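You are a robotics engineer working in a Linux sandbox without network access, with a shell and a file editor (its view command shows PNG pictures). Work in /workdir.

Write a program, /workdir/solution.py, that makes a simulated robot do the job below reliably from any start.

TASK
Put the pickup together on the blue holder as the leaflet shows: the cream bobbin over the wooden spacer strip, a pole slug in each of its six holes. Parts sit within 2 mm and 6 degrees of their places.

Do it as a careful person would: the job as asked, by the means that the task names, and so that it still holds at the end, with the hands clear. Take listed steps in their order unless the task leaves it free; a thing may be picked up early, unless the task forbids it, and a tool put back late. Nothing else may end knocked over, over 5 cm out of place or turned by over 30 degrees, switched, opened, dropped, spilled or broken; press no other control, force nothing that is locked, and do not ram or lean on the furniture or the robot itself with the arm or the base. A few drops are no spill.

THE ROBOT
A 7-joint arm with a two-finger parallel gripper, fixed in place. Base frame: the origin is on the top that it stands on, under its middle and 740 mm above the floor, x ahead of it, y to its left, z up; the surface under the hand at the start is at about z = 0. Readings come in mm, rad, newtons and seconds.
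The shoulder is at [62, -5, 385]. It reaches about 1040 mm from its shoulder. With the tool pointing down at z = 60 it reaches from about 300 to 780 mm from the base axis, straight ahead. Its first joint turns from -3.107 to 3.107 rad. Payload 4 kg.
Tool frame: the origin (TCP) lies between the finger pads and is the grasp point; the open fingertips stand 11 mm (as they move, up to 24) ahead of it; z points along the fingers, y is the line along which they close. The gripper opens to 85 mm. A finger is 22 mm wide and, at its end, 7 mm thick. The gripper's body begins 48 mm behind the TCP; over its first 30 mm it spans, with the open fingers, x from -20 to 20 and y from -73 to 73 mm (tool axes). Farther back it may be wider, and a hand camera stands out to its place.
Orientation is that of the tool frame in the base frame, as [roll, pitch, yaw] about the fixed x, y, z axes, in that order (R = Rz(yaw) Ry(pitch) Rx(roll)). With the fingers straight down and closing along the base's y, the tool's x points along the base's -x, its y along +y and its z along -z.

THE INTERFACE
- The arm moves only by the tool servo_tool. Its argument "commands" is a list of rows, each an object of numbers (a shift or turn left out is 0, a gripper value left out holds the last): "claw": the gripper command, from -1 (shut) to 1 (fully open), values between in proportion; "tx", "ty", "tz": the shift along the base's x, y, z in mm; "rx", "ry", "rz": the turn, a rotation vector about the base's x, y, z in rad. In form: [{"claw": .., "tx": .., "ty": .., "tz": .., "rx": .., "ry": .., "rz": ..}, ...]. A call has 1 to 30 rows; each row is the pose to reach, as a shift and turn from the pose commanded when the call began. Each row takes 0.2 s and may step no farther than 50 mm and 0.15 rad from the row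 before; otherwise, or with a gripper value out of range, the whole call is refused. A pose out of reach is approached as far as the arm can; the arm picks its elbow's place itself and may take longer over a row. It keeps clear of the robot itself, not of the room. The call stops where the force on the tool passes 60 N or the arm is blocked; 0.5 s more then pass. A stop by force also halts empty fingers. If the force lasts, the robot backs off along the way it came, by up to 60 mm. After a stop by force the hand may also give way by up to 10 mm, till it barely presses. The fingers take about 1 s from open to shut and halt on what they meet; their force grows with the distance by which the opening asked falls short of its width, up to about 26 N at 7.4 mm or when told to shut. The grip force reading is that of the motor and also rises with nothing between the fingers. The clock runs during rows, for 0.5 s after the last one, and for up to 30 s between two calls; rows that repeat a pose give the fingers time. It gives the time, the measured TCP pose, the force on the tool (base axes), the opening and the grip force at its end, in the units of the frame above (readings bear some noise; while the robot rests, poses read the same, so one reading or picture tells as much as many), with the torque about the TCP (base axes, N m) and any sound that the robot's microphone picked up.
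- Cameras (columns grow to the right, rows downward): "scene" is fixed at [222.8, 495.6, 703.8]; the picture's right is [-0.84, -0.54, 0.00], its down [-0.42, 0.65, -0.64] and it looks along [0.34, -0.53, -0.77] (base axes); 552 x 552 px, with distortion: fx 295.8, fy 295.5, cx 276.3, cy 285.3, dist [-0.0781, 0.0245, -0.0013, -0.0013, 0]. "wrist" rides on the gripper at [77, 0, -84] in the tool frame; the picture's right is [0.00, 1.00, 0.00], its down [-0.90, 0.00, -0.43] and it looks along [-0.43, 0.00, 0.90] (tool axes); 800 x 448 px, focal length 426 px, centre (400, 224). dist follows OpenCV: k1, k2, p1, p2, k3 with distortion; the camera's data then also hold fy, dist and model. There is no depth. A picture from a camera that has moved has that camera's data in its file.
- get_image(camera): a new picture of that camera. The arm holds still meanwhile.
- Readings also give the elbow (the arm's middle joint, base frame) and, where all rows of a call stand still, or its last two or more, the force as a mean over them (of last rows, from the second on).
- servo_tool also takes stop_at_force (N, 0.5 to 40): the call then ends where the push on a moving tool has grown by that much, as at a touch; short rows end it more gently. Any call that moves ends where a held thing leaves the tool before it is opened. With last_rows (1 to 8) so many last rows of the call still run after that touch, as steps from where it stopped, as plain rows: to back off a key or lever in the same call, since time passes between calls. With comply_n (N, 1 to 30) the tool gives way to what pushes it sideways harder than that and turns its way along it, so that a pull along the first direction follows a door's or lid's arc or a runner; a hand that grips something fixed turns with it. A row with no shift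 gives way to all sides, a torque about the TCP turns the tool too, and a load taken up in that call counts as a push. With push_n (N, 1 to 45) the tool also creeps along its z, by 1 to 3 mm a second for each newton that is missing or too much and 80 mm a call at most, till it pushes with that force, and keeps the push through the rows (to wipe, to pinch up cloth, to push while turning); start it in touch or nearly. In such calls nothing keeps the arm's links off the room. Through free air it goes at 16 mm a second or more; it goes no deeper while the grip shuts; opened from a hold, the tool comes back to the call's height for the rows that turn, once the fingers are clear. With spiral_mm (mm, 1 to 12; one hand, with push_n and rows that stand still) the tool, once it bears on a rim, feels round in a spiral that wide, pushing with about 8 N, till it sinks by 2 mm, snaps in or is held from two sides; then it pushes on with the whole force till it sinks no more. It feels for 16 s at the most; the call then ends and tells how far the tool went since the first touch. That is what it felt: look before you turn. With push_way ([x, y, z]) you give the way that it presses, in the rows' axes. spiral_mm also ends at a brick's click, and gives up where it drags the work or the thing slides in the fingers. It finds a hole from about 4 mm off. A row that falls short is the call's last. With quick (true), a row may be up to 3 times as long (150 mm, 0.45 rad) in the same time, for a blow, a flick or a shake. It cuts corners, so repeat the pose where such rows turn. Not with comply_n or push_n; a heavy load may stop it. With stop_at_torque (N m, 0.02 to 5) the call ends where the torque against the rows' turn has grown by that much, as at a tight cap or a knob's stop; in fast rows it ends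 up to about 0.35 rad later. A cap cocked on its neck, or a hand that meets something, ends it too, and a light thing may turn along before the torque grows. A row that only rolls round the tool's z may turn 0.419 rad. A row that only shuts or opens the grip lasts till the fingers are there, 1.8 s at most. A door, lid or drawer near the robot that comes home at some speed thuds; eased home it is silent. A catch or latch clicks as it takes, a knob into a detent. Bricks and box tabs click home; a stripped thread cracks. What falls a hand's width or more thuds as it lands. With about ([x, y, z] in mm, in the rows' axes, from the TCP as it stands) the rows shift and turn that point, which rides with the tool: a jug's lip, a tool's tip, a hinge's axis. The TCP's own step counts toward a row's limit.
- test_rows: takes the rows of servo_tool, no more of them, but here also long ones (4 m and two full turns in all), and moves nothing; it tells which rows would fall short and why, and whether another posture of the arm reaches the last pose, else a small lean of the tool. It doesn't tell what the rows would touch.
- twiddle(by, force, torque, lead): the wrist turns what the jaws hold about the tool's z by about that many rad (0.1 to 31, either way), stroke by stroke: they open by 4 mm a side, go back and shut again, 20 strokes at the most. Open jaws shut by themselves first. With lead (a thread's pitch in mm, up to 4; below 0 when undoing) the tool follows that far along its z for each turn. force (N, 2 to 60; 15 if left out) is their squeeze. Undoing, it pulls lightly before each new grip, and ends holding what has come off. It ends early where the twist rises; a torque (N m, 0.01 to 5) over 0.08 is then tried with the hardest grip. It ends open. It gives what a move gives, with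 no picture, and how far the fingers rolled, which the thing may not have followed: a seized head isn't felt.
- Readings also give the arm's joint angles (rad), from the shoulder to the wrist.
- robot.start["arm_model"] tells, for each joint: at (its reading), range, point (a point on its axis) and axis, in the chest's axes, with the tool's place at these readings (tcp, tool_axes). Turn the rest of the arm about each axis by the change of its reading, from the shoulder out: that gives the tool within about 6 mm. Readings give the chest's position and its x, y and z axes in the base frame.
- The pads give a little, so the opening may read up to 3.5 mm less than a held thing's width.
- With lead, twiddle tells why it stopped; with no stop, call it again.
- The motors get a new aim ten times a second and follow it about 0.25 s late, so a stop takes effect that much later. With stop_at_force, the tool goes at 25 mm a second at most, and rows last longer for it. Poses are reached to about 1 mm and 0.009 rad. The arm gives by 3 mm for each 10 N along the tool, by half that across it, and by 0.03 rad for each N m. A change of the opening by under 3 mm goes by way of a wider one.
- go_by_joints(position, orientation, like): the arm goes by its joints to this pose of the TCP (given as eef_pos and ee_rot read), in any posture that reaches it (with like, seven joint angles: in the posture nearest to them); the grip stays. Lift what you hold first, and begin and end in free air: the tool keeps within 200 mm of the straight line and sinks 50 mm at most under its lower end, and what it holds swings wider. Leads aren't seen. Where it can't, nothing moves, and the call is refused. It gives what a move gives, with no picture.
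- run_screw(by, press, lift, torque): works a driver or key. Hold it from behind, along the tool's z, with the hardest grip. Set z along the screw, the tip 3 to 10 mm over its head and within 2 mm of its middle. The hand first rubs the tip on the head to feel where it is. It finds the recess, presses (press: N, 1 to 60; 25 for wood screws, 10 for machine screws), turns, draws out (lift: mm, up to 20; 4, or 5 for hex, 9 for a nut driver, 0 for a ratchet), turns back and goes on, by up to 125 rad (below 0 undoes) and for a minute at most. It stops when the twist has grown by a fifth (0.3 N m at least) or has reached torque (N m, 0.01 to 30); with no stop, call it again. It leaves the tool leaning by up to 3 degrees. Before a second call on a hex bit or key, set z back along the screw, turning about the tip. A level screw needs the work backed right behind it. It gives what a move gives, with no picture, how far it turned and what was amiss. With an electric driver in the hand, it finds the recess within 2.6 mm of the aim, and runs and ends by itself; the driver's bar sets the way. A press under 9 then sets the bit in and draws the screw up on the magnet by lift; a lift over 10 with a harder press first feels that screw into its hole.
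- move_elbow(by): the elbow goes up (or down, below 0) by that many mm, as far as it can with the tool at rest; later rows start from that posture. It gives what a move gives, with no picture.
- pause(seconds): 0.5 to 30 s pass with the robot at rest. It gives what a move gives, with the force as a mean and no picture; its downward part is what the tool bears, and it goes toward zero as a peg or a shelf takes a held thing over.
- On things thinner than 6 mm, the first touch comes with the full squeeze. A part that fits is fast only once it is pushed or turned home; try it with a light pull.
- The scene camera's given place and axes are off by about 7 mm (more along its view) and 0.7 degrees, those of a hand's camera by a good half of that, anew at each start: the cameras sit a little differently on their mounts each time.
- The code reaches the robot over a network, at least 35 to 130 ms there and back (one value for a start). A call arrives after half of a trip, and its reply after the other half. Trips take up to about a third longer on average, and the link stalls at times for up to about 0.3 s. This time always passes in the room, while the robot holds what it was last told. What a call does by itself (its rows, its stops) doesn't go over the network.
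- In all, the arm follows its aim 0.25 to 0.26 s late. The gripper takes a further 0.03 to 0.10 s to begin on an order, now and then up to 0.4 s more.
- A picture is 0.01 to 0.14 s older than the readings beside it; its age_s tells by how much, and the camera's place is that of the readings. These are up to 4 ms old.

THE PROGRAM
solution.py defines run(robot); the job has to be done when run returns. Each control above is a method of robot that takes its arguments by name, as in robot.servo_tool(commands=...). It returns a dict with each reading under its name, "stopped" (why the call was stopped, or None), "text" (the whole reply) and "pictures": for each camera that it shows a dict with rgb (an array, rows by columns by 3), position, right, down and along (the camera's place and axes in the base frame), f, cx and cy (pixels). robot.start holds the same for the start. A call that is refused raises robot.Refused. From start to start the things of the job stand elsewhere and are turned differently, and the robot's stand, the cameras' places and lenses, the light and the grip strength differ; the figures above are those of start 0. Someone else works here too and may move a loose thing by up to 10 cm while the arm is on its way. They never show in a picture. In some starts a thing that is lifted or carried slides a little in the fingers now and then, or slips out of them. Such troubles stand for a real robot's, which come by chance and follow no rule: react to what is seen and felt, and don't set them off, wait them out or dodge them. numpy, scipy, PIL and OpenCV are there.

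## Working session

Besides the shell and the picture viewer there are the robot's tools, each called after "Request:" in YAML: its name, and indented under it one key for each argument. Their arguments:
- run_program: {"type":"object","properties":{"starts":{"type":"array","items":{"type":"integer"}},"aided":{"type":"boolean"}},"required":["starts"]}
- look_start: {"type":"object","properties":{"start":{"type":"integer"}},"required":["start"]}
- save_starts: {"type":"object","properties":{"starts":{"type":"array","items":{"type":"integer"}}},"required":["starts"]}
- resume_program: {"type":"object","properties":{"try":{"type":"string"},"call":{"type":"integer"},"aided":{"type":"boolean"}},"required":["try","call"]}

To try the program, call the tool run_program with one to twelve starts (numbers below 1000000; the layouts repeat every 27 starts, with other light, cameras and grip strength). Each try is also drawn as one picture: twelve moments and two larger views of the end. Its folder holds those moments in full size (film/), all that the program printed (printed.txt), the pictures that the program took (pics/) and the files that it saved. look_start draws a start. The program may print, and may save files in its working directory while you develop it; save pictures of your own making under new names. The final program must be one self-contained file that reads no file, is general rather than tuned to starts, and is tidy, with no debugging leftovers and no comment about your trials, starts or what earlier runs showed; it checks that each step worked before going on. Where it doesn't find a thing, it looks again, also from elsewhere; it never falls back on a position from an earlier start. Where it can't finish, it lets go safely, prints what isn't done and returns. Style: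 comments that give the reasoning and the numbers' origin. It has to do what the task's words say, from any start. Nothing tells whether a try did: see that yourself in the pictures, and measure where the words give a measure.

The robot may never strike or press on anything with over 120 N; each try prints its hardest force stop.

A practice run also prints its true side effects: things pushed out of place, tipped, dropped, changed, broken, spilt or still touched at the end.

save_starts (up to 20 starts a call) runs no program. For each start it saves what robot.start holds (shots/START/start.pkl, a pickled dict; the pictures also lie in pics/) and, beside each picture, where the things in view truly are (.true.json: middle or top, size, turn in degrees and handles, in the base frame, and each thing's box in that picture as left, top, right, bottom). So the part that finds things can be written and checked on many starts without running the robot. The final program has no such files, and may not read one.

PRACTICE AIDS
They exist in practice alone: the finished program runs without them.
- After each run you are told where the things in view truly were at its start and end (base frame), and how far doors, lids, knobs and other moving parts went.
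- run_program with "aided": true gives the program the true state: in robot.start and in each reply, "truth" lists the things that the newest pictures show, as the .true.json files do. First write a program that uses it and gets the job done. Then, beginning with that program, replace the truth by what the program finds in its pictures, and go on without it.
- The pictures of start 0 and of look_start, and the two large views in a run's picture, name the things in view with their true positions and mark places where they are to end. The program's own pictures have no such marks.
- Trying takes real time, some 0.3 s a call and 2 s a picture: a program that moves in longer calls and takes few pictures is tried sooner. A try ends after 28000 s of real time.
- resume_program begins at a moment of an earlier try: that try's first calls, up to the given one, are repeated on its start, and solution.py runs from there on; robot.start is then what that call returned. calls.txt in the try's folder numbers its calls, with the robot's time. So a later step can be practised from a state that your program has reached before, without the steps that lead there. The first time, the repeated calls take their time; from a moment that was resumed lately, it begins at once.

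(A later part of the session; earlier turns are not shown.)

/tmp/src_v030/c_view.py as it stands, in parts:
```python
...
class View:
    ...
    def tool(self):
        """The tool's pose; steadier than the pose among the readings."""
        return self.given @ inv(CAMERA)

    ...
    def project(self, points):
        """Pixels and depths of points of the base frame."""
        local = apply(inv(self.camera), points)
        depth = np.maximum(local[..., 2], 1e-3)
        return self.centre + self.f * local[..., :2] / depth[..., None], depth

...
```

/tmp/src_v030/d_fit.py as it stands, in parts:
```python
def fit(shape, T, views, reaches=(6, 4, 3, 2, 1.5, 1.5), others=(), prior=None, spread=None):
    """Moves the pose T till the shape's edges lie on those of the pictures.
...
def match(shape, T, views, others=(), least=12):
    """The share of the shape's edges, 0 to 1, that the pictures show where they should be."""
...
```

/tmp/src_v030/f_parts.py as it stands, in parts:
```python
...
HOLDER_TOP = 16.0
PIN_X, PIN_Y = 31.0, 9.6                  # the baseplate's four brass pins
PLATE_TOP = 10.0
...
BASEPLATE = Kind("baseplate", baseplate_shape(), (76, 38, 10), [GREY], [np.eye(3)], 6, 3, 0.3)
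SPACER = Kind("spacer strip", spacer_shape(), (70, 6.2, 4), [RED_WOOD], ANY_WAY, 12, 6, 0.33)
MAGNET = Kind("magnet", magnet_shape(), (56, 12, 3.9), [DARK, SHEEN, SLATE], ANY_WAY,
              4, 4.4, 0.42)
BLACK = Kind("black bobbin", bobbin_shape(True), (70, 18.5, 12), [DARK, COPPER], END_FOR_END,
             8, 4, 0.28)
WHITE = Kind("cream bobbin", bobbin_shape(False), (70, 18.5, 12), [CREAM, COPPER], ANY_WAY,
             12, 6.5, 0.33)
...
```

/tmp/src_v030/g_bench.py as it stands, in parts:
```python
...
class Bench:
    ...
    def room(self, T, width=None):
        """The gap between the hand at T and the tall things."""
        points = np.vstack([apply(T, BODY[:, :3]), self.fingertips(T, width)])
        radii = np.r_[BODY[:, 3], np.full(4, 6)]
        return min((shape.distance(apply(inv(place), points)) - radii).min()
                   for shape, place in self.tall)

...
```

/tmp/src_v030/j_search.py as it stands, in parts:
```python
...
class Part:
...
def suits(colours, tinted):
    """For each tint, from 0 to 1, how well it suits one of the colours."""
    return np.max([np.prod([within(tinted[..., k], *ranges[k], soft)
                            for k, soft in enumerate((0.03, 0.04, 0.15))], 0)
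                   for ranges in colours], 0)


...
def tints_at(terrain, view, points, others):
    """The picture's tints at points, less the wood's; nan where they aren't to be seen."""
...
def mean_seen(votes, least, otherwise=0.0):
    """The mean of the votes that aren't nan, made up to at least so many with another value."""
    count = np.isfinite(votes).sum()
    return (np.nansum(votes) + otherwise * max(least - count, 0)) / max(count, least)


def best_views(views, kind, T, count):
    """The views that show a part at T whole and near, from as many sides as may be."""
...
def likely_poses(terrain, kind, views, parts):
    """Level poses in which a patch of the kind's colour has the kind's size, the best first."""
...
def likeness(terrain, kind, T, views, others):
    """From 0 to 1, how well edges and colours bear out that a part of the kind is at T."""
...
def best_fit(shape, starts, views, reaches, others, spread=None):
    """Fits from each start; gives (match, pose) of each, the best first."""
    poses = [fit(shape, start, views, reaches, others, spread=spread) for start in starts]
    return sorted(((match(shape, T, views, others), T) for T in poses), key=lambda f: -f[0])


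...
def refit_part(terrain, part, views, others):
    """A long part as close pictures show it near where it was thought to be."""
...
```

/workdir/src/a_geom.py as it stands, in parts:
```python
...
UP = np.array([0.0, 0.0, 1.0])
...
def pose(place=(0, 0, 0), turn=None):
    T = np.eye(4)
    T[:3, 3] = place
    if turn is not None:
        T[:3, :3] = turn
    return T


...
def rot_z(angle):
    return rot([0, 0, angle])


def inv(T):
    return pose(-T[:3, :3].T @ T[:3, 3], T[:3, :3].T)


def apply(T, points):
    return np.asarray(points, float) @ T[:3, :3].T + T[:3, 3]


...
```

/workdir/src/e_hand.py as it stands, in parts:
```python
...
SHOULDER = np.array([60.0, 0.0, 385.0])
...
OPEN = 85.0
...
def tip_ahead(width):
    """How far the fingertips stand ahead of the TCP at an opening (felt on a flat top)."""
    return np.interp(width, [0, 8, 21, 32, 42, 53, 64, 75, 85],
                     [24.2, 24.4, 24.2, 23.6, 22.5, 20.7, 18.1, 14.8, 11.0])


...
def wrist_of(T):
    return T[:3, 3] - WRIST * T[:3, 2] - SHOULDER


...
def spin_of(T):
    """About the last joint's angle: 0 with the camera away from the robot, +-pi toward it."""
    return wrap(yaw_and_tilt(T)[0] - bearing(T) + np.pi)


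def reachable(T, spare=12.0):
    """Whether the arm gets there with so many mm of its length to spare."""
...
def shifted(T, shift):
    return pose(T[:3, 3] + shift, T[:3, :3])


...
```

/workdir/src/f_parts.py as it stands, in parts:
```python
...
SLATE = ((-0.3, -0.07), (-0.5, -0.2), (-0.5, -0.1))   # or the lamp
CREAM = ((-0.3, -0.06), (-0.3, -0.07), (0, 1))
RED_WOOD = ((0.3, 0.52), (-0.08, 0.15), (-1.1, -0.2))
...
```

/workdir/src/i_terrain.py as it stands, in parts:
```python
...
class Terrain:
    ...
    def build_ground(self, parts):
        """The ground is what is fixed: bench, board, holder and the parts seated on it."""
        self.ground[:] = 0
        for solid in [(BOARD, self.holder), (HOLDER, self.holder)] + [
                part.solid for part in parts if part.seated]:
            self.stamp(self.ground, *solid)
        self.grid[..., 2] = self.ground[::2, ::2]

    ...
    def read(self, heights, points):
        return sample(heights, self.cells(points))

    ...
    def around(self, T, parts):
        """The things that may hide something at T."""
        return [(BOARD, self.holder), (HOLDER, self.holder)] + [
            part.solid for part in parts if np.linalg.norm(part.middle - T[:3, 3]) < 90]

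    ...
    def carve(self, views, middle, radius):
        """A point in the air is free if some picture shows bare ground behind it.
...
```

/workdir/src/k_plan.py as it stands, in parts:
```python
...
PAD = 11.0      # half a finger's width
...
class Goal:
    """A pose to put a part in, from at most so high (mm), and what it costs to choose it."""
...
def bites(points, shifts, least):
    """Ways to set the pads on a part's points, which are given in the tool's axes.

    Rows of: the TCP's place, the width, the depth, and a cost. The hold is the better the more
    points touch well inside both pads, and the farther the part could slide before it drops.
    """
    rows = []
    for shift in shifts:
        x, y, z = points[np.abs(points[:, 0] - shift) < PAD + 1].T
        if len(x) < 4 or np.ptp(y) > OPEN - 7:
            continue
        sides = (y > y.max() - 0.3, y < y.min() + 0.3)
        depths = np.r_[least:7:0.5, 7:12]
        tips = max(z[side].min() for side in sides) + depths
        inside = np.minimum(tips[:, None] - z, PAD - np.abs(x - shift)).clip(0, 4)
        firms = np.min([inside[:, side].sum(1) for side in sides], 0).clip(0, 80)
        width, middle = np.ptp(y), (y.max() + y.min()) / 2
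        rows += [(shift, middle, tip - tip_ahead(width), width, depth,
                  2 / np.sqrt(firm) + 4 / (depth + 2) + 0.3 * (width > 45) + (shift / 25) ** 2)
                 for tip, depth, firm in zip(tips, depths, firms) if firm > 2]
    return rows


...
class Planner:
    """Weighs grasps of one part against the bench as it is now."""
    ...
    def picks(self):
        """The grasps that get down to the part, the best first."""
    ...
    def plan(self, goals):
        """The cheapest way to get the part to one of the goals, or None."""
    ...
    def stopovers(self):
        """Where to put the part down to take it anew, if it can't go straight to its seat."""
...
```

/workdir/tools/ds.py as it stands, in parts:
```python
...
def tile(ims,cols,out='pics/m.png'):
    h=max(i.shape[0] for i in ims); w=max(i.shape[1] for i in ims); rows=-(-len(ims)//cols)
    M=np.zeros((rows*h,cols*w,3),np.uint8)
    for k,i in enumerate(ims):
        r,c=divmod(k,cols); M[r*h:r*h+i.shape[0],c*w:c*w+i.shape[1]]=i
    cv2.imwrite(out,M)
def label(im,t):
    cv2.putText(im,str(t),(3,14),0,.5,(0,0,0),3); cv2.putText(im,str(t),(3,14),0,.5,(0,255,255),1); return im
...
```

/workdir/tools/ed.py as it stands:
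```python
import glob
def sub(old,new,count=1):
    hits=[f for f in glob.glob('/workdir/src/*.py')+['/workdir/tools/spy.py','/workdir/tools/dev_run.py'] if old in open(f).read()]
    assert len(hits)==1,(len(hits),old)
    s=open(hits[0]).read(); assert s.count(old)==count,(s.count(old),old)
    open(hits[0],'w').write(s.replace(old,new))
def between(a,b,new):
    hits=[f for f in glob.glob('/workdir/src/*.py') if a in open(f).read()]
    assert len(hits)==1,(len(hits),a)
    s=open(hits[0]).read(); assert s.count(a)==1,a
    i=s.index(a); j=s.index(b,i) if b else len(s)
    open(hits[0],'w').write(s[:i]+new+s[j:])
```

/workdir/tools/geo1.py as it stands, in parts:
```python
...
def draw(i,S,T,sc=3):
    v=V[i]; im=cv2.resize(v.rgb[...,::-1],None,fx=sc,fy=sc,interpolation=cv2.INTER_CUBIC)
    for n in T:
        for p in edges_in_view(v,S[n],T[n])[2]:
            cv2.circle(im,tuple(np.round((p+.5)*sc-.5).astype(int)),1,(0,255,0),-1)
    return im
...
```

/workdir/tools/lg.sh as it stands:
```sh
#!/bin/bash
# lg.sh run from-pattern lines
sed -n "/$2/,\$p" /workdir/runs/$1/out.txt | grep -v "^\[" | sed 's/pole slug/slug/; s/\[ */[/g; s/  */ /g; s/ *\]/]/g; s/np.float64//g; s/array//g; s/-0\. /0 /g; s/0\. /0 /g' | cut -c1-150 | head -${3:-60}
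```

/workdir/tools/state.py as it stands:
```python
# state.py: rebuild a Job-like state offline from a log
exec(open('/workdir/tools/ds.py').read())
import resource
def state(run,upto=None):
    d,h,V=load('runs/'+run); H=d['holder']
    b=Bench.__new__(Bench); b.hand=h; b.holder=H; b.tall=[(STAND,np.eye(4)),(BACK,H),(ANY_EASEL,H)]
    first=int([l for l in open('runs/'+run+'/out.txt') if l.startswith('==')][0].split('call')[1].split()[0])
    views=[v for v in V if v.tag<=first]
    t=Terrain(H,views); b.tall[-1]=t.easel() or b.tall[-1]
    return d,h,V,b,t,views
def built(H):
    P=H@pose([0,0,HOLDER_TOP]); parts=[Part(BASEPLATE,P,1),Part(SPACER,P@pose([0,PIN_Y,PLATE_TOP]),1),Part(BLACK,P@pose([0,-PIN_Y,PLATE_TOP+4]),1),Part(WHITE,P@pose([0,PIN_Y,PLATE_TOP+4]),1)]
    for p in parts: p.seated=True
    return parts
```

```bash
cd /workdir; tools/lg.sh 030_start16 "== black" 14; echo; tools/lg.sh 030_start21 "== black" 14; echo;  tools/lg.sh 030_start11 "== cream" 30; echo; tools/lg.sh 030_start20 "== baseplate" 75
```

```text
== black bobbin call 176 t 234
 refit black bobbin 0.68>0.75 moved [-0.2 0.2 -0.3] lean 0.0 T:[-0.2 -0.4 -0.4] tilt 0
 plan cost 1.12 goal 0.0 w 18.5 open 27.5 tip [0.3 0 3.7] lift 0.0 lean 8
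 sighted 0.04 [0 0 0.] tool off [-0.97 -1.59 -16.55]
black bobbin: it isn't under the fingers
== black bobbin call 190 t 258
 refit black bobbin 0.75>0.03 moved [-2.1 5.6 9.2] lean 90.0 T:[-42.9 15. -3.1] tilt 0
 search 6 [(([613., 458., 15.]), (0.74))]
 refit black bobbin 0.74>0.74 moved [-0.1 0.1 0.] lean 0.0 T:[0.1 -0.6 -0.4] tilt 0
 plan cost 0.62 goal 0.0 w 18.5 open 27.5 tip [4. 0 2.] lift 0.0 lean 0
 sighted 0.71 [-0.01 0.36 0.] tool off [0.21 0.07 -19.33]
 sighted 0.76 [-0.1 -0.27 0.] tool off [0.08 0.72 -0.25]
 shut 18.6 [0.5, 0.1, 1.1]
 grip 18.6 for 18.5

== black bobbin call 174 t 227
 refit black bobbin 0.71>0.62 moved [-0.1 0.2 -0.2] lean 0.0 T:[-0.5 0.3 -0.1] tilt 0
 plan cost 0.61 goal 0.0 w 18.5 open 27.5 tip [0 0 2.] lift 0.0 lean 0
 sighted 0.01 [0 0 0.] tool off [0.27 -0.56 -17.64]
black bobbin: it isn't under the fingers
== black bobbin call 187 t 249
 refit black bobbin 0.62>0.01 moved [-0.7 -6.1 9.2] lean 90.0 T:[-38.7 44.7 -2.9] tilt 0
 search 6 [(([457., 13., 15.]), (0.77))]
 refit black bobbin 0.77>0.74 moved [-0.2 0.2 -0.2] lean 0.0 T:[-0.2 -0.5 -0.1] tilt 0
 plan cost 0.63 goal 0.0 w 18.5 open 27.5 tip [4. 0 2.] lift 0.0 lean 0
 sighted 0.73 [-0.02 0.13 0.] tool off [-0.46 -0.13 -18.65]
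 sighted 0.67 [-0.12 0.11 0.] tool off [0.61 -0.12 0.51]
 shut 18.5 [0.3, 0.1, -0.1]
 grip 18.5 for 18.5

== cream bobbin call 227 t 293
 search 18 []
 search 28 []
cream bobbin: it wasn't found
== cream bobbin call 320 t 390
 search 18 [(([478., 467., 15.]), (0.51))]
 refit cream bobbin 0.51>0.44 moved [0.1 -0.6 -0.3] lean 0.0 T:[-0.3 -0.1 0.4] tilt 0
 plan cost 0.96 goal 0.0 w 70.9 open 79.9 tip [0 0 2.] lift 0.0 lean 0
 sighted 0.54 [-0.81 -0.35 0.] tool off [1.03 -0.58 -13.36]
 sighted 0.47 [0.11 0.09 0.] tool off [0.04 0.18 0.02]
 shut 71.5 [0.1, 0.1, 1.3]
 grip 71.5 for 70.9
 in hand 0.62 [0.06 -0.42 0.03] [0 0 0.1] | 0.62 [0.05 -0.49 0.06] [-0.1 0.1 0.1] T:[0.4 -0.3 -0.4] tilt 0
 base 0.53 [-0.01 -0.16 -0.] [0 0 -0.2]
 in hand 0.64 [-0.01 -0.05 0.04] [0 0 -0.1] | 0.63 [-0.04 0.01 -0.16] [-0.2 0 -0.1] T:[0.4 0.2 -0.1] tilt 0
 base 0.55 [-0.07 0.26 0.] [0 0 0.4]
 put (0, 0) [-0.41 0.15 -0.24] True lift 0.0 [-0.5, -1.1, 2.3]
== cream bobbin call 388 t 486
 base 0.55 [0 -0.35 0.01] [0 0 -0.2]
 refit cream bobbin 0.44>0.27 moved [0.4 -0.6 -0.1] lean 0.0 T:[-0.3 -0.1 0.5] tilt 0
 search 6 [(([470., 386., 44.]), (0.37))]
 base 0.51 [0.16 0.29 0.01] [0 0 -0.]
 refit cream bobbin 0.37>0.37 moved [-0.3 0.3 1.2] lean 0.0 T:[-0.3 0.2 -0.4] tilt 0
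 miss [0.16 -0.16 0.75] [0 0 0.1]
== slug call 413 t 517
 refit slug 0.44>0.46 moved [-0.1 0.2 -0.7] lean 0.0 T:[-0.1 0 0.7] tilt 0
 plan cost 1.28 goal 0.0 w 4.8 open 13.8 tip [-6. 0 4.6] lift 8.1 lean 0
 sighted 0.43 [-0.45 0.24 0.] tool off [0.39 0.6 -15.78]
 sighted 0.59 [-0.01 -0.16 0.] tool off [0.36 0.04 0.32]
 shut 4.4 [1.3, 0.0, -0.5]

== baseplate call 60 t 69
 refit baseplate 0.65>0.67 moved [0.1 0 0.6] lean 6.6 T:[-0.1 0.4 -0.] tilt 6
 plan cost 3.45 goal 0.0 w 70.2 open 79.2 tip [0 20.4 8.5] lift 0.0 lean 26
 sighted 0.56 [0.18 -0.18 0.06] tool off [14.31 0.79 -26.6]
 sighted 0.56 [-0.18 0.1 -0.07] tool off [0.12 0.55 0.59]
 shut 70.6 [0.2, 1.4, 0.3]
 STOP 82 servo_tool stopped in row 4: the held thing left the tool; the commanded pose is now the measured one [655. 496. 63.]
 grip 9.1 for 70.2
baseplate: the fingers didn't get it
== baseplate call 86 t 144
 base 0.64 [-0.23 -0.12 0.02] [0 0 -0.1]
 refit baseplate 0.00>0.04 moved [-6.1 -0.1 24.9] lean 180.0 T:[191.3 91.8 -26.6] tilt 0
 search 6 [(([667., 487., 6.]), (0.49))]
 refit baseplate 0.49>0.45 moved [-0.1 -0.3 -0.7] lean 0.0 T:[0.4 0.2 1.] tilt 0
 drag [-12.7 -12.7 0.] True
 felt inf
== baseplate call 119 t 214
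 refit baseplate 0.45>0.64 moved [-0.2 -1.8 0.] lean 0.0 T:[0.7 -0.2 1.] tilt 0
 drag [18. 0 0.] True
 felt inf
== baseplate call 134 t 244
 refit baseplate 0.64>0.47 moved [-0.2 1.1 -0.] lean 0.0 T:[0.9 0.7 1.] tilt 0
 drag [-16.6 -6.9 0.] True
 felt inf
== baseplate call 153 t 287
 refit baseplate 0.47>0.60 moved [0 0.2 -0.] lean 0.0 T:[0.1 0 1.] tilt 0
 drag [18. 0 0.] True
 felt inf
== baseplate call 176 t 338
 refit baseplate 0.60>0.42 moved [-0.2 -0.4 0.] lean 0.0 T:[1.1 0.2 1.] tilt 0
 drag [-18. 0 0.] True
 felt inf
== baseplate call 192 t 370
 refit baseplate 0.42>0.56 moved [-0.8 0 0.] lean 0.0 T:[0.2 -0.3 1.] tilt 0
 drag [18. 0 0.] True
 felt inf
== baseplate call 209 t 407
 refit baseplate 0.56>0.50 moved [0.6 0.3 -0.] lean 0.0 T:[0.2 -0.2 1.] tilt 0
 drag [-18. 0 0.] True
 felt inf
== baseplate call 225 t 438
 refit baseplate 0.50>0.57 moved [-0.5 -0.2 0.] lean 0.0 T:[0.1 -0.3 1.] tilt 0
 drag [18. 0 0.] True
 felt inf
== baseplate call 244 t 480
 refit baseplate 0.57>0.40 moved [1.1 0.7 -0.] lean 0.0 T:[0.4 0.7 1.] tilt 0
 drag [-18. 0 0.] True
 felt inf
== baseplate call 260 t 512
 refit baseplate 0.40>0.55 moved [-2.3 -0.4 -0.] lean 0.0 T:[-0.1 -0.3 1.] tilt 0
 plan cost 7.42 goal 3 w 70.2 open 79.2 tip [0 11.2 16.6] lift 0.0 lean 52
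 sighted 0.80 [0.01 0.15 0.01] tool off [13.18 -0.19 -9.6]
 sighted 0.80 [0.12 0.08 0.15] tool off [0.39 -0.5 -0.92]
 shut 70.8 [-1.0, -0.1, 2.5]
 grip 70.8 for 70.2
 in hand 0.74 [-0.01 0.24 -0.02] [0 0 0.6] | 0.74 [0 0.23 -0.04] [-0.1 -0.1 0.6] T:[0.4 0.5 -0.2] tilt 0
 in hand 0.75 [0.02 0.02 -0.02] [0 0 0.] | 0.75 [0.03 0.05 -0.07] [0.2 -0.1 -0.] T:[0.9 0.3 -0.3] tilt 0
 put (0, 0) [-0.44 -0.22 -0.42] True lift 0.0 [-0.2, 0.1, 0.4]
== baseplate call 286 t 546
 refit baseplate 0.55>0.60 moved [0 -0.2 0.] lean 0.0 T:[0 0.3 0.3] tilt 0
 plan cost 0.73 goal 0.0 w 37.8 open 46.8 tip [0 0 2.] lift 0.0 lean 0
 sighted 0.56 [0.23 -0.82 0.] tool off [0.62 1.06 -26.58]
 sighted 0.35 [-0.25 0.22 0.] tool off [0.01 -0.86 0.11]
 shut 38.1 [-0.7, 0.5, 0.7]
 grip 38.1 for 37.8
 in hand 0.59 [0.15 0.1 -0.07] [0.4 0 -0.] | 0.61 [0.22 0.21 -0.16] [1.1 0 0.] T:[0 0.5 0.] tilt 1
 base 0.74 [0.5 0.42 -0.] [0 0 0.2]
 in hand 0.61 [0.04 0.05 -0.03] [0.3 0 0.] | 0.61 [0.07 0.11 -0.08] [0.7 0 0.] T:[-0.1 -0.1 0.2] tilt 1
 base 0.74 [-0.04 0.17 -0.] [0 0 -0.]
 put (0, 0) [0.41 0.5 0.57] True lift 0.0 [-2.5, -0.4, 1.2]
== baseplate call 319 t 590
 base 0.71 [-0.13 -0.52 0.] [0 0 -0.1]
 refit baseplate 0.60>0.38 moved [-0.3 -0.5 -0.] lean 0.0 T:[0.3 -0.1 0.3] tilt 0
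 miss [-0.19 0.02 -0.01] [0 0 0.3]
== spacer strip call 327 t 596
```

```bash
cd /workdir; cat src/d_fit.py; cat > /tmp/s11.py <<'EOF'
exec(open('/workdir/tools/state.py').read())
d,h,V,b,t,views=state('030_start11'); H=d['holder']
T=pose([477,467,8.7],rot_z(np.radians(36)))
def parts_of(kind,T,views,others):
    def colour(shares, along=0):
        points = apply(T, kind.middle + kind.size * np.array(shares) + [along, 0, 0])
        return np.array([tints_at(t, view, points, others) for view in views])
    tin=colour([(x, y, z) for x in np.linspace(-0.4, 0.4, 11) for y in (-0.3, 0.3) for z in (0, 0.4)])
    print('match',match(kind.shape,T,views,others,1.5*kind.size[0]),'inner',mean_seen(suits(kind.tints,tin),44),'like',likeness(t,kind,T,views,others))
    print(np.nanmedian(tin[:,1::2],1))
near=best_views(views,WHITE,T,5); o=t.around(T,[])
T=fit(WHITE.shape,T,near,(3,2,1.5),o); parts_of(WHITE,T,near,o); print(t.wood)
print([p[:3,3].round() for p in likely_poses(t,WHITE,views,[])])
ims=[label(draw(v,[],(v.project(T[:3,3])[0],(200,150)),2),v.tag) for v in near]
C=H@pose([0,PIN_Y,HOLDER_TOP+PLATE_TOP+4]); close=[v for v in V if 388<v.tag<396]; o=t.around(C,built(H)[:3])
C=fit(WHITE.shape,C,close,(4,3,2,1.5),o); parts_of(WHITE,C,close,o)
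ims+=[label(draw(v,[],(v.project(C[:3,3])[0],(200,150)),2),v.tag) for v in close]
tile(ims,4)
EOF
python3 /tmp/s11.py
```

```text
def fit(shape, T, views, reaches=(6, 4, 3, 2, 1.5, 1.5), others=(), prior=None, spread=None):
    """Moves the pose T till the shape's edges lie on those of the pictures.

    reaches: how far (pixels) edges are looked for, round by round. prior and spread: a pose
    that is expected, and how far (mm and rad, own axes) the thing may be from it.
    """
    prior = T if prior is None else prior
    # Misses of neighbouring edge points go together, so that each counts as 1 pixel of error.
    pull = np.diag(1 / np.square(np.r_[10, 10, 10, 0.5, 0.5, 0.5] if spread is None else spread))
    for reach in reaches:
        normal, right = pull.copy(), pull @ offset(T, prior)
        for view in views:
            miss, weights, clear, by_thing, _ = edge_terms(view, shape, T, reach, others)
            weights = weights * clear / (1 + (miss / (0.35 * reach)) ** 2)
            normal += by_thing.T @ (by_thing * weights[:, None])
            right += by_thing.T @ (weights * miss)
        T = nudge(T, np.linalg.solve(normal, right))
    return T


def match(shape, T, views, others=(), least=12):
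    """The share of the shape's edges, 0 to 1, that the pictures show where they should be."""
    found = total = 0.0
    for view in views:
        _, _, pixels, normals, weights = edges_in_view(view, shape, T, others)
        miss, clear = find_edges(view, pixels, normals, 1.5)
        found += (weights * clear * np.exp(-(miss / 1.0) ** 2)).sum()
        total += weights.sum()
    return found / max(total, least)


def calibrate(hand, shape, T, views, reaches, spread):
    """Fits the camera's mount error together with the pose of a thing that stands still.

    The pictures have to come from several sides, since only a turn of the hand tells the two
    apart. The mount is off by about 4 mm and 0.007 rad. The thing alone leaves up to 1 mm of error
    to the side, just where it matters: at the fingers. A picture of the shut fingers removes it.
    """
    prior = T
    pull = np.diag(1 / np.square(np.r_[spread, 4, 4, 4, 0.007, 0.007, 0.007]))
    for reach in reaches:
        normal = pull.copy()
        right = pull @ np.r_[offset(T, prior), offset(hand.mount_error, np.eye(4))]
        for view in views:
            seen = (SHUT_FINGERS, view.tool) if view.width < 1 else (shape, T)
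            miss, weights, clear, by_thing, by_mount = edge_terms(view, *seen, reach)
            weights = weights * clear / (1 + (miss / (0.35 * reach)) ** 2)
            both = np.c_[by_thing, by_mount]
            if view.width < 1:
                both *= [0, 0, 0, 0, 0, 0, 1, 0, 0, 0, 1, 1]
            normal += both.T @ (both * weights[:, None])
            right += both.T @ (weights * miss)
        step = np.linalg.solve(normal, right)
        T, hand.mount_error = nudge(T, step[:6]), nudge(hand.mount_error, step[6:])
    return T
match 0.6629456299720949 inner 0.43364535245028407 like 0.3496262176300231
[[-0.05 -0.13  0.19]
 [-0.18 -0.36  0.33]
 [-0.18 -0.34  0.33]
 [-0.18 -0.37  0.33]
 [-0.18 -0.26  0.33]]
[ 0.18  0.38 -0.3 ]
[array([744., 437.,   0.]), array([810., 491.,   0.]), array([742., 515.,   0.]), array([478., 467.,   9.]), array([744., 387.,   0.]), array([784., 519.,   0.]), array([746., 359.,   0.]), array([308., 515.,   0.])]
match 0.7447872892590232 inner 0.17257280060739227 like 0.27748748621602226
[[ 0.01  0.01 -0.59]
 [-0.18 -0.35  0.33]
 [-0.18 -0.35  0.33]]
```

View /workdir/pics/m.png

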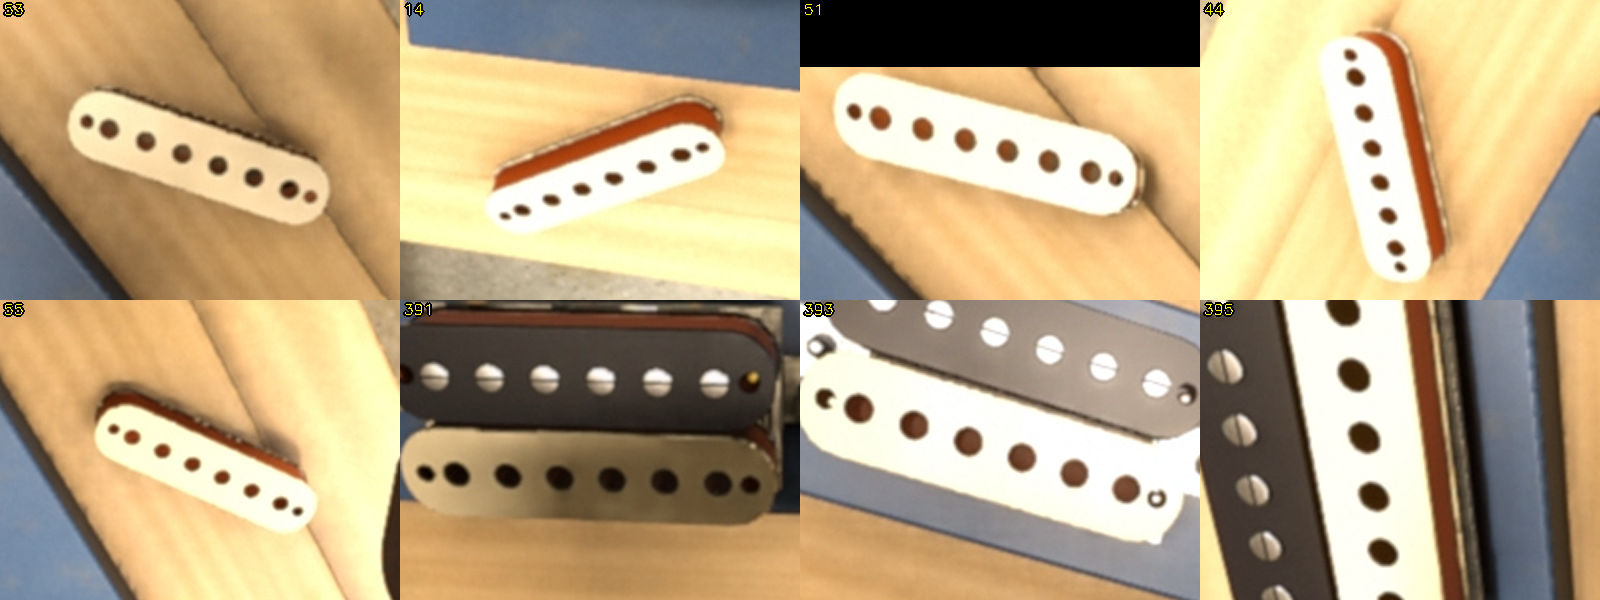

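```bash
cd /workdir; cat > tools/margins.py <<'EOF'
import re,glob,sys,collections,numpy as np
S=collections.defaultdict(list)
for f in sorted(glob.glob('/workdir/runs/*/out.txt')):
    run=f.split('/')[-2]
    if run[:3]<sys.argv[1]: continue
    for l in open(f):
        m=re.match(r'  refit (.*?) ([\d.]+)>([\d.]+) moved .* lean (\S+) T:\[(.*?)\] tilt (\d+)',l)
        if m:
            e=np.linalg.norm([float(x) for x in m[5].split()]); k=m[1]+(' lying' if 'slug' in m[1] and float(m[4])>45 else '')
            if float(m[3])<1: S[k,e<4].append((float(m[3]),run[1:3]+'s'+run[9:]))
for (k,ok),v in sorted(S.items()):
    v=sorted(v,reverse=not ok); print(k,'TRUE' if ok else 'false',len(v),'med',np.median([x for x,_ in v]),' '.join(f'{x}({r})' for x,r in v[:8]))
EOF
python3 tools/margins.py 029
```

```text
baseplate false 3 med 0.08 0.08(29s2) 0.08(29s2) 0.04(30s20)
baseplate TRUE 51 med 0.56 0.3(29s12) 0.31(29s11) 0.38(30s20) 0.4(30s20) 0.42(30s17) 0.42(30s19) 0.42(30s20) 0.43(29s10)
black bobbin false 2 med 0.02 0.03(30s16) 0.01(30s21)
black bobbin TRUE 42 med 0.605 0.43(29s7) 0.47(29s11) 0.5(29s10) 0.5(30s11) 0.5(30s26) 0.5(30s4) 0.53(30s16) 0.53(30s20)
cream bobbin TRUE 37 med 0.68 0.27(30s11) 0.37(30s11) 0.4(29s11) 0.44(30s11) 0.5(30s20) 0.53(30s17) 0.53(30s19) 0.54(29s7)
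magnet false 1 med 0.01 0.01(30s20)
magnet TRUE 41 med 0.64 0.48(29s4) 0.48(30s4) 0.49(29s4) 0.52(29s7) 0.54(30s17) 0.54(30s4) 0.55(29s11) 0.55(29s13)
pole slug false 32 med 0.0 0.08(29s4) 0.0(30s23) 0.0(30s23) 0.0(30s23) 0.0(30s23) 0.0(30s23) 0.0(30s23) 0.0(30s23)
pole slug TRUE 128 med 0.59 0.24(30s23) 0.26(30s23) 0.32(29s4) 0.34(29s7) 0.34(29s7) 0.35(29s7) 0.37(29s7) 0.38(29s2)
pole slug lying false 6 med 0.045 0.33(29s11) 0.15(29s11) 0.09(29s11) 0.0(30s4) 0.0(29s2) 0.0(29s12)
pole slug lying TRUE 38 med 0.65 0.2(29s11) 0.2(29s4) 0.2(29s4) 0.21(29s4) 0.26(30s4) 0.31(30s4) 0.34(30s26) 0.42(29s12)
spacer strip TRUE 36 med 0.73 0.39(30s11) 0.44(29s7) 0.46(30s26) 0.51(30s11) 0.53(29s7) 0.57(29s11) 0.6(29s4) 0.64(29s10)
```

```bash
cd /workdir; cat > /tmp/s20.py <<'EOF'
exec(open('/workdir/tools/state.py').read())
d,h,V,b,t,views=state('030_start20'); H=d['holder']
ims=[]
for tag in (63,72,78,90,104,123,157,196,229,264):
    v=min(V,key=lambda v:abs(v.tag-tag)); q=[x for x in v.truth if 'base' in x['name']]
    if q:
        c=np.array(q[0]['centre']); print(v.tag,c,q[0]['yaw'],q[0]['tilt'],apply(inv(H),c).round()); ims.append(label(draw(v,[],(v.project(c)[0],(380,300)),1),v.tag))
tile(ims,4)
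EOF
python3 /tmp/s20.py
```

```text
62 [649. 482.  16.] -42.0 6 [-179.  -87.    7.]
71 [649. 482.  16.] -42.0 6 [-179.  -87.    7.]
77 [649. 482.  16.] -42.0 6 [-179.  -87.    7.]
89 [667. 487.  12.] -29.0 0 [-197.  -92.    3.]
103 [667. 487.  12.] -29.0 0 [-197.  -92.    3.]
123 [656. 475.  12.] -29.0 0 [-186.  -80.    3.]
157 [657. 471.  12.] -35.0 0 [-187.  -76.    3.]
196 [656. 471.  12.] -35.0 0 [-186.  -76.    3.]
229 [656. 471.  12.] -35.0 0 [-186.  -76.    3.]
264 [655. 472.  12.] -34.0 0 [-185.  -77.    3.]
```

View /workdir/pics/m.png

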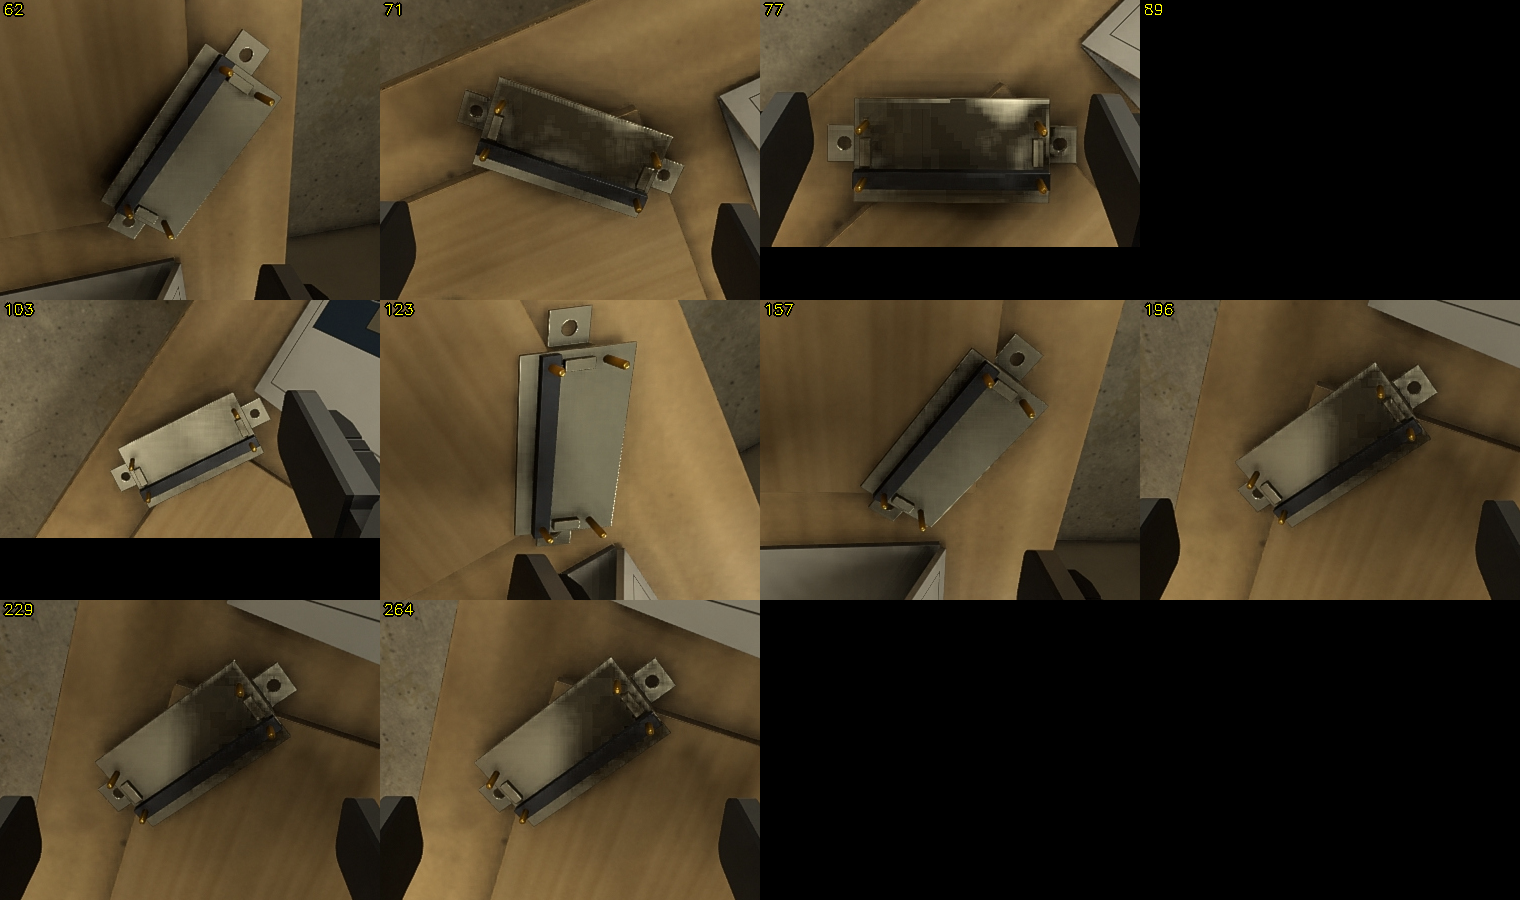

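```bash
cd /workdir; cat > /tmp/s20.py <<'EOF'
exec(open('/workdir/tools/state.py').read())
d,h,V,b,t,views=state('030_start20'); H=d['holder']
def case(T0,tags):
    vs=[v for v in V if tags[0]<=v.tag<=tags[1]]
    p=refit_part(t,Part(BASEPLATE,T0,1),vs,t.around(T0,[])); t.carve(vs,p.middle,75); print(p.score,p.pose[:3,3],np.degrees(p.tilt),np.linalg.norm((p.middle-SHOULDER)[:2]))
    pl=Planner(b,t,p,[p],[]); tools,st,w,op,sk,c=pl.picks(); print(len(c))
    seen=set()
    for T,S,w_,o,s,c_ in zip(tools,st,w,op,sk,c):
        tip=apply(inv(S)@T,[0,0,tip_ahead(w_)]); ln=np.degrees(np.arccos(min(1,-T[2,2])))
        r=reachable(T,6) and reachable(shifted(T,45*UP),3); room=min(b.room(P,w_) for P in (T,shifted(T,45*UP))); sp=abs(spin_of(T))<2.8
        key=(round(w_/10),round(ln),round(np.linalg.norm(tip[:2])/8))
        if r and sp and key not in seen and len(seen)<16:
            seen.add(key); print(f'{c_:.2f} w{w_:.0f} lean {ln:.0f} skew {s:.2f}',tip.round(1),f'room {room:.0f} spare {735-np.linalg.norm(wrist_of(T)):.0f}')
    return p,pl
case(pose([649,482,5],rot_z(np.radians(-42))),(61,66))
case(pose([656,471,1],rot_z(np.radians(-35))),(193,199))
EOF
python3 /tmp/s20.py; sed -n 1,200p src/b_shape.py | grep -n "skin" 
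```

```text
0.5508178809320176 [650.05 480.85   5.07] 6.4689944104039965 761.0687305876008
3377
1.89 w70 lean 17 skew 0.00 [ 0.  20.9  4.6] room 4 spare 44
2.01 w70 lean 36 skew 0.00 [-0.  17.1  8.4] room 9 spare 137
2.07 w70 lean 26 skew 0.00 [ 0.  21.3  6.7] room 6 spare 89
2.11 w70 lean 17 skew 0.00 [ 0.  19.9  8. ] room 4 spare 45
2.20 w70 lean 16 skew 0.11 [-1.  22.4 -0.5] room -3 spare 37
2.21 w70 lean 45 skew 0.00 [ 0.  17.1 10.5] room 10 spare 171
2.26 w70 lean 36 skew 0.00 [ 0.  22.1  8.3] room 6 spare 132
2.30 w70 lean 26 skew 0.00 [ 0.  20.   9.4] room 7 spare 91
2.34 w70 lean 25 skew 0.11 [-0.7 23.5  1.8] room 3 spare 81
2.38 w70 lean 52 skew 0.00 [ 0.  16.7 12.2] room 11 spare 188
2.45 w70 lean 45 skew 0.00 [-0.  22.9 10.3] room 6 spare 165
2.49 w70 lean 35 skew 0.11 [-0.5 25.5  3.5] room 3 spare 123
2.56 w38 lean 7 skew 0.13 [20.2  0.4  5.9] room -30 spare 11
2.63 w70 lean 25 skew 0.11 [-0.9 28.3  1.1] room -0 spare 77
2.64 w70 lean 52 skew 0.00 [-0.  22.9 12.5] room 7 spare 182
2.87 w70 lean 45 skew 0.00 [ 0.  28.7 10.2] room 6 spare 160
0.5839613367217761 [655.44 471.38   0.  ] 0.0002740001598054704 759.4430361002893
557
2.00 w70 lean 35 skew 0.00 [ 0.  17.1  8.4] room 2 spare 126
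2.20 w70 lean 45 skew 0.00 [-0.  17.1 10.5] room 2 spare 158
2.30 w70 lean 25 skew 0.00 [ 0.  20.8  7.6] room -6 spare 82
2.41 w70 lean 16 skew 0.00 [ 0.  20.1  7.5] room -11 spare 39
2.41 w70 lean 16 skew 0.00 [ 0.  19.9  8. ] room -11 spare 39
2.44 w70 lean 35 skew 0.00 [ 0.  21.5  9.2] room -1 spare 122
2.45 w70 lean 25 skew 0.00 [-0.  20.   9.5] room -5 spare 83
2.49 w70 lean 52 skew 0.00 [-0.  15.1 13.5] room 4 spare 176
2.52 w70 lean 45 skew 0.00 [-0.  22.9 10.4] room -1 spare 153
2.67 w70 lean 52 skew 0.00 [-0.  22.9 12.5] room -0 spare 169
3.08 w70 lean 52 skew 0.00 [-0.  12.  15.9] room 6 spare 179
3.15 w70 lean 45 skew 0.00 [-0.  28.  10.9] room -2 spare 149
3.42 w70 lean 52 skew 0.00 [-0.  28.1 13.5] room -1 spare 165
3.49 w70 lean 45 skew 0.00 [-0.  11.8 15.8] room 5 spare 164
52:    def skin(self):
```

```bash
cd /workdir; python3 - <<'EOF'
exec(open('tools/ed.py').read())
between('''        x, y, z = points[np.abs(points[:, 0] - shift) < PAD + 1].T''','''        inside = np.minimum(tips''','''        beside = points[np.abs(points[:, 0] - shift) < PAD + 1]
        # The fingers can't span the baseplate's feet, but may stop over them.
        floor = beside[np.abs(beside[:, 1]) > OPEN / 2 - 3, 2].min(initial=np.inf) - 1.2
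        x, y, z = beside[beside[:, 2] < floor].T
        if len(x) < 4:
            continue
        sides = (y > y.max() - 0.3, y < y.min() + 0.3)
        depths = np.r_[least:7:0.5, 7:12]
        tips = max(z[side].min() for side in sides) + depths
''')
sub('''for tip, depth, firm in zip(tips, depths, firms) if firm > 2]''','''for tip, depth, firm in zip(tips, depths, firms) if firm > 2 and tip < floor]''')
sub('CREAM = ((-0.3, -0.06), (-0.3, -0.07), (0, 1))','CREAM = ((-0.3, -0.06), (-0.5, -0.07), (0, 1))          # bright light bleaches it to white')
EOF
cat >> /tmp/s20.py <<'EOF'
p,pl=case(pose([649,482,5],rot_z(np.radians(-42))),(61,66))
q=pl.plan([Goal(H@pose([0,0,16]),3,0,True)]+pl.stopovers()); print(q.cost,q.goal.cost,q.width,apply(inv(q.held),[0,0,tip_ahead(q.width)]),q.lift,np.degrees(np.arccos(-q.tool[2,2])))
EOF
python3 /tmp/s20.py | cut -c1-90 | awk 'NR<9 || (NR>18 && NR<27) || NR>52'; python3 /tmp/s11.py; cat src/b_shape.py | sed -n 1,110p
```

```text
0.5508178809320176 [650.05 480.85   5.07] 6.4689944104039965 761.0687305876008
5650
1.05 w70 lean 10 skew 0.00 [0.  0.1 4.6] room 12 spare 22
1.07 w70 lean 10 skew 0.00 [0.  4.1 4.6] room 9 spare 18
1.19 w70 lean 17 skew 0.00 [-0.  -0.3  6. ] room 18 spare 65
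1.22 w70 lean 17 skew 0.00 [-0.  -4.1  4.9] room 20 spare 69
1.37 w70 lean 26 skew 0.00 [-0.  -1.   7.2] room 20 spare 111
1.41 w70 lean 10 skew 0.00 [  0.  -12.1   4.9] room 20 spare 34
0.5839613367217761 [655.44 471.38   0.  ] 0.0002740001598054704 759.4430361002893
1694
1.40 w70 lean 16 skew 0.00 [0.  7.9 6.6] room -4 spare 51
1.45 w70 lean 8 skew 0.00 [0.  8.1 5.1] room -9 spare 9
1.56 w70 lean 16 skew 0.00 [ 0.  12.1  6.5] room -6 spare 47
1.61 w70 lean 25 skew 0.00 [0.  7.  8.9] room 2 spare 95
1.63 w70 lean 8 skew 0.00 [-0.  -0.9 11.5] room -4 spare 18
1.80 w70 lean 16 skew 0.00 [-0.  -2.4 13.2] room 2 spare 61
2.05 w70 lean 36 skew 0.00 [  0.  -12.2   8.6] room 29 spare 165
2.26 w70 lean 58 skew 0.00 [-0.  -2.1 15.8] room 25 spare 215
1.9601166124528282 0 70.20000000000006 [-0.   -8.    4.45] 0.1422599690607157 10.274116220
match 0.6629456299720949 inner 0.8751320578835228 like 0.5517695604931543
[[-0.05 -0.13  0.19]
 [-0.18 -0.36  0.33]
 [-0.18 -0.34  0.33]
 [-0.18 -0.37  0.33]
 [-0.18 -0.26  0.33]]
[ 0.18  0.38 -0.3 ]
[array([478., 467.,   9.]), array([744., 437.,   0.]), array([810., 491.,   0.]), array([746., 343.,   0.]), array([742., 515.,   0.]), array([770., 321.,   0.]), array([744., 407.,   0.]), array([454., 451.,   9.])]
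match 0.7447872892590232 inner 0.6592808347759824 like 0.56914816014542
[[ 0.01  0.01 -0.59]
 [-0.18 -0.35  0.33]
 [-0.18 -0.35  0.33]]


# ---------------------------------------------------------------------------------------------
# Shapes: wire models whose edges are matched with the edges in the pictures.
# ---------------------------------------------------------------------------------------------

class Shape:
    """A thing made of upright prisms. It knows its edges and what its solids hide."""

    PLANES = 14  # every solid is kept as this many half spaces, so that all are tested at once

    def __init__(self, spacing=2.0):
        self.spacing = spacing
        self.edges = np.zeros((0, 14))  # point, tangent, both faces' normals, weight, wall height
        self.rounds = []                # upright round walls, whose outline depends on the view
        self.solids = np.zeros((0, self.PLANES, 4))
        self.prisms = []                # the corners of each solid

    def _edge(self, points, tangents, normal_a, normal_b, weight, height):
        columns = np.broadcast_arrays(points, tangents, normal_a, normal_b)
        rows = np.c_[np.hstack(columns), np.tile([weight, height], (len(points), 1))]
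        self.edges = np.vstack([self.edges, rows])

    def line(self, a, b, normal_a, normal_b, weight, height):
        a, b = np.asarray(a, float), np.asarray(b, float)
        count = int(np.linalg.norm(b - a) / self.spacing + 0.73)
        if count and weight:
            share = (np.arange(count)[:, None] + 0.5) / count
            self._edge(a + share * (b - a), unit(b - a), np.asarray(normal_a, float),
                       np.asarray(normal_b, float), weight, height)
        return self

    def _arc(self, x, y, z, radius, start, span, face, weight, height):
        count = max(10, int(radius * span / self.spacing + 0.73))
        angle = start + span * (np.arange(count) + 0.5) / count
        out = np.c_[np.cos(angle), np.sin(angle), 0 * angle]
        if weight:
            self._edge([x, y, z] + radius * out, np.cross(UP, out), face * UP,
                       out if height else face * UP, weight, height)

    def prism(self, outline, z0, z1):
        """A solid without edges; outline: the corners of a convex polygon, anticlockwise."""
        outline = np.asarray(outline, float)
        normals = unit((np.roll(outline, -1, 0) - outline) @ [[0, -1], [1, 0]])
        planes = np.c_[normals, np.zeros(len(normals)), (normals * outline).sum(1)]
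        planes = np.vstack([planes, [0, 0, -1, -z0]] + [[0, 0, 1, z1]] * self.PLANES)
        self.solids = np.concatenate([self.solids, planes[None, :self.PLANES]])
        self.prisms.append(np.array([(x, y, z) for z in (z0, z1) for x, y in outline]))
        return self

    @cached_property
    def skin(self):
        """Points about 1 mm apart along the edges of the solids."""
        lines = []
        for corners in self.prisms:
            low, high = np.split(corners, 2)
            for a, b in zip(np.vstack([low, high, low]),
                            np.vstack([np.roll(low, 1, 0), np.roll(high, 1, 0), high])):
                lines.append(np.linspace(a, b, int(np.linalg.norm(b - a)) + 1, endpoint=False))
        return np.vstack(lines)

    def box(self, xs, ys, zs, top=1.0, foot=1.0):
        (x0, x1), (y0, y1), (z0, z1) = sorted(xs), sorted(ys), zs
        outline = [(x0, y0), (x1, y0), (x1, y1), (x0, y1)]
        walls = [(0, -1, 0), (1, 0, 0), (0, 1, 0), (-1, 0, 0)]
        for k in range(4):
            a, b = outline[k], outline[(k + 1) % 4]
            self.line((*a, z1), (*b, z1), UP, walls[k], top, z1 - z0)
            self.line((*a, z0), (*b, z0), -UP, walls[k], foot, z1 - z0)
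            self.line((*a, z0), (*a, z1), walls[k - 1], walls[k], foot, z1 - z0)
        self.prism(outline, z0, z1)
        return self

    def stadium(self, half, radius, zs, top=1.0, foot=1.0, wall=0.0):
        """A bar with half round ends, whose middles lie at x = +-half."""
        for z, face, weight in ((zs[1], 1, top), (zs[0], -1, foot)):
            for s in (1, -1):
                self.line((-half, s * radius, z), (half, s * radius, z), face * UP, (0, s, 0),
                          weight, zs[1] - zs[0])
                self._arc(s * half, 0, z, radius, -s * np.pi / 2, np.pi, face, weight,
                          zs[1] - zs[0])
        if wall:
            self.rounds += [(s * half, 0, radius, *zs, s, wall) for s in (1, -1)]
        angle = np.linspace(-np.pi / 2, np.pi / 2, 6)
        end = np.c_[half + radius * np.cos(angle), radius * np.sin(angle)]
        self.prism(np.vstack([end, -end]), *zs)
        return self

    def peg(self, x, y, radius, zs, wall=1.0):
        self.rounds.append((x, y, radius, *zs, 0, wall))
        angle = np.arange(8) * np.pi / 4
        self.prism(np.c_[x + radius * np.cos(angle), y + radius * np.sin(angle)], *zs)
        return self

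    def ring(self, x, y, z, radius, face=1, weight=1.0, height=0.0):
        """A circle on a face that looks up (1) or down (-1): a hole's rim, or a peg's so high."""
        self._arc(x, y, z, radius, 0, 2 * np.pi, face, weight, height)
        return self

    def outline(self, eye, blur):
        """Points, tangents and weights of the edges that an eye (given in own axes) sees.

        An edge inside the outline is left out where its wall looks narrower than the blur (mm):
        the search would take the wall's other edge for it.
        """
        points, tangents, normal_a, normal_b, weight, height = np.split(
            self.edges, [3, 6, 9, 12, 13], axis=1)
        to_eye = unit(eye - points)
        facing = np.c_[(normal_a * to_eye).sum(1), (normal_b * to_eye).sum(1)]
        inner = (facing.min(1) > 0) & (height[:, 0] > 0)
```

```bash
cd /workdir; cat > /tmp/empty.py <<'EOF'
# likeness of each part in its EMPTY seat, from the close views that checked the previous part
exec(open('/workdir/tools/state.py').read())
import re
for f in sorted(glob.glob('runs/0[23]*/log.pkl')):
    run=f.split('/')[1]
    if run<'029': continue
    d,h,V,b,t,views=state(run); H=d['holder']
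    L=[(m[1],int(m[2])) for m in re.finditer(r'== (.*?) call (\d+)',open('runs/'+run+'/out.txt').read())]
    P=H@pose([0,0,16]); seats=[(BASEPLATE,P),(SPACER,pose([0,PIN_Y,PLATE_TOP])),(MAGNET,pose([0,0,PLATE_TOP])),(BLACK,pose([0,-PIN_Y,14])),(WHITE,pose([0,PIN_Y,14]))]
    out=run; parts=[]
    for k in range(4):
        kind=seats[k][0]; nxt=seats[k+1][0]
        end=min(c for n,c in L if n==nxt.name); start=max(c for n,c in L if n==kind.name and c<end)
        vs=[v for v in V if start<v.tag<=end and v.width>80][:3]
        if k==0: P=best_fit(BASEPLATE.shape,[P],vs,(6,4,3,2,1.5),[])[0][1]; pl=Part(BASEPLATE,P,1); parts=[pl]
        else:
            pl.pose=P=best_fit(BASEPLATE.shape,[P],vs,(6,4,3,2,1.5),[p.solid for p in parts[1:]],[0.7,0.7,0.02,2e-4,2e-4,0.01])[0][1]; parts.append(Part(kind,P@seats[k][1],1))
        for p in parts: p.seated=True
        t.build_ground(parts); q=Part(nxt,P@seats[k+1][1],0); o=t.around(q.pose,parts)
        r=refit_part(t,q,vs,o); out+=f' | {nxt.name[:5]} {r.score:.2f} m{match(nxt.shape,r.pose,vs,o):.2f} d{np.linalg.norm(r.middle-q.middle):.0f}'
    print(out,flush=True); del d,V,views
EOF
timeout 570 python3 /tmp/empty.py
```

```text
029_start10 | space 0.04 m0.16 d5 | magne 0.14 m0.56 d1 | black 0.00 m0.74 d17 | cream 0.12 m0.67 d16
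029_start13 | space 0.06 m0.30 d3 | magne 0.13 m0.64 d2 | black 0.02 m0.79 d17 | cream 0.00 m0.78 d16
029_start14 | space 0.05 m0.25 d3 | magne 0.18 m0.53 d2 | black 0.21 m0.43 d10 | cream 0.16 m0.47 d11
029_start15 | space 0.05 m0.25 d3 | magne 0.19 m0.64 d1 | black 0.05 m0.62 d15 | cream 0.10 m0.64 d15
029_start7 | space 0.03 m0.14 d7 | magne 0.10 m0.51 d1 | black 0.21 m0.32 d7 | cream 0.00 m0.65 d16
030_start11 | space 0.04 m0.19 d4 | magne 0.12 m0.64 d3 | black 0.09 m0.42 d10 | cream 0.00 m0.67 d17
030_start16 | space 0.05 m0.27 d3 | magne 0.11 m0.62 d2 | black 0.00 m0.57 d16 | cream 0.00 m0.94 d20
030_start17 | space 0.06 m0.30 d3 | magne 0.11 m0.59 d1 | black 0.13 m0.48 d12 | cream 0.10 m0.52 d11
030_start19 | space 0.04 m0.20 d3 | magne 0.14 m0.62 d2 | black 0.20 m0.45 d11 | cream 0.02 m0.71 d16
030_start20 | space 0.05 m0.26 d3 | magne 0.22 m0.77 d3 | black 0.15 m0.49 d13 | cream 0.07 m0.45 d11
030_start21 | space 0.05 m0.27 d3 | magne 0.15 m0.63 d2 | black 0.00 m0.64 d18 | cream 0.09 m0.72 d15
030_start23 | space 0.05 m0.25 d4 | magne 0.19 m0.68 d1 | black 0.01 m0.79 d18 | cream 0.09 m0.46 d11
030_start4 | space 0.05 m0.26 d3 | magne 0.29 m0.61 d2 | black 0.01 m0.42 d17 | cream 0.03 m0.54 d15
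```

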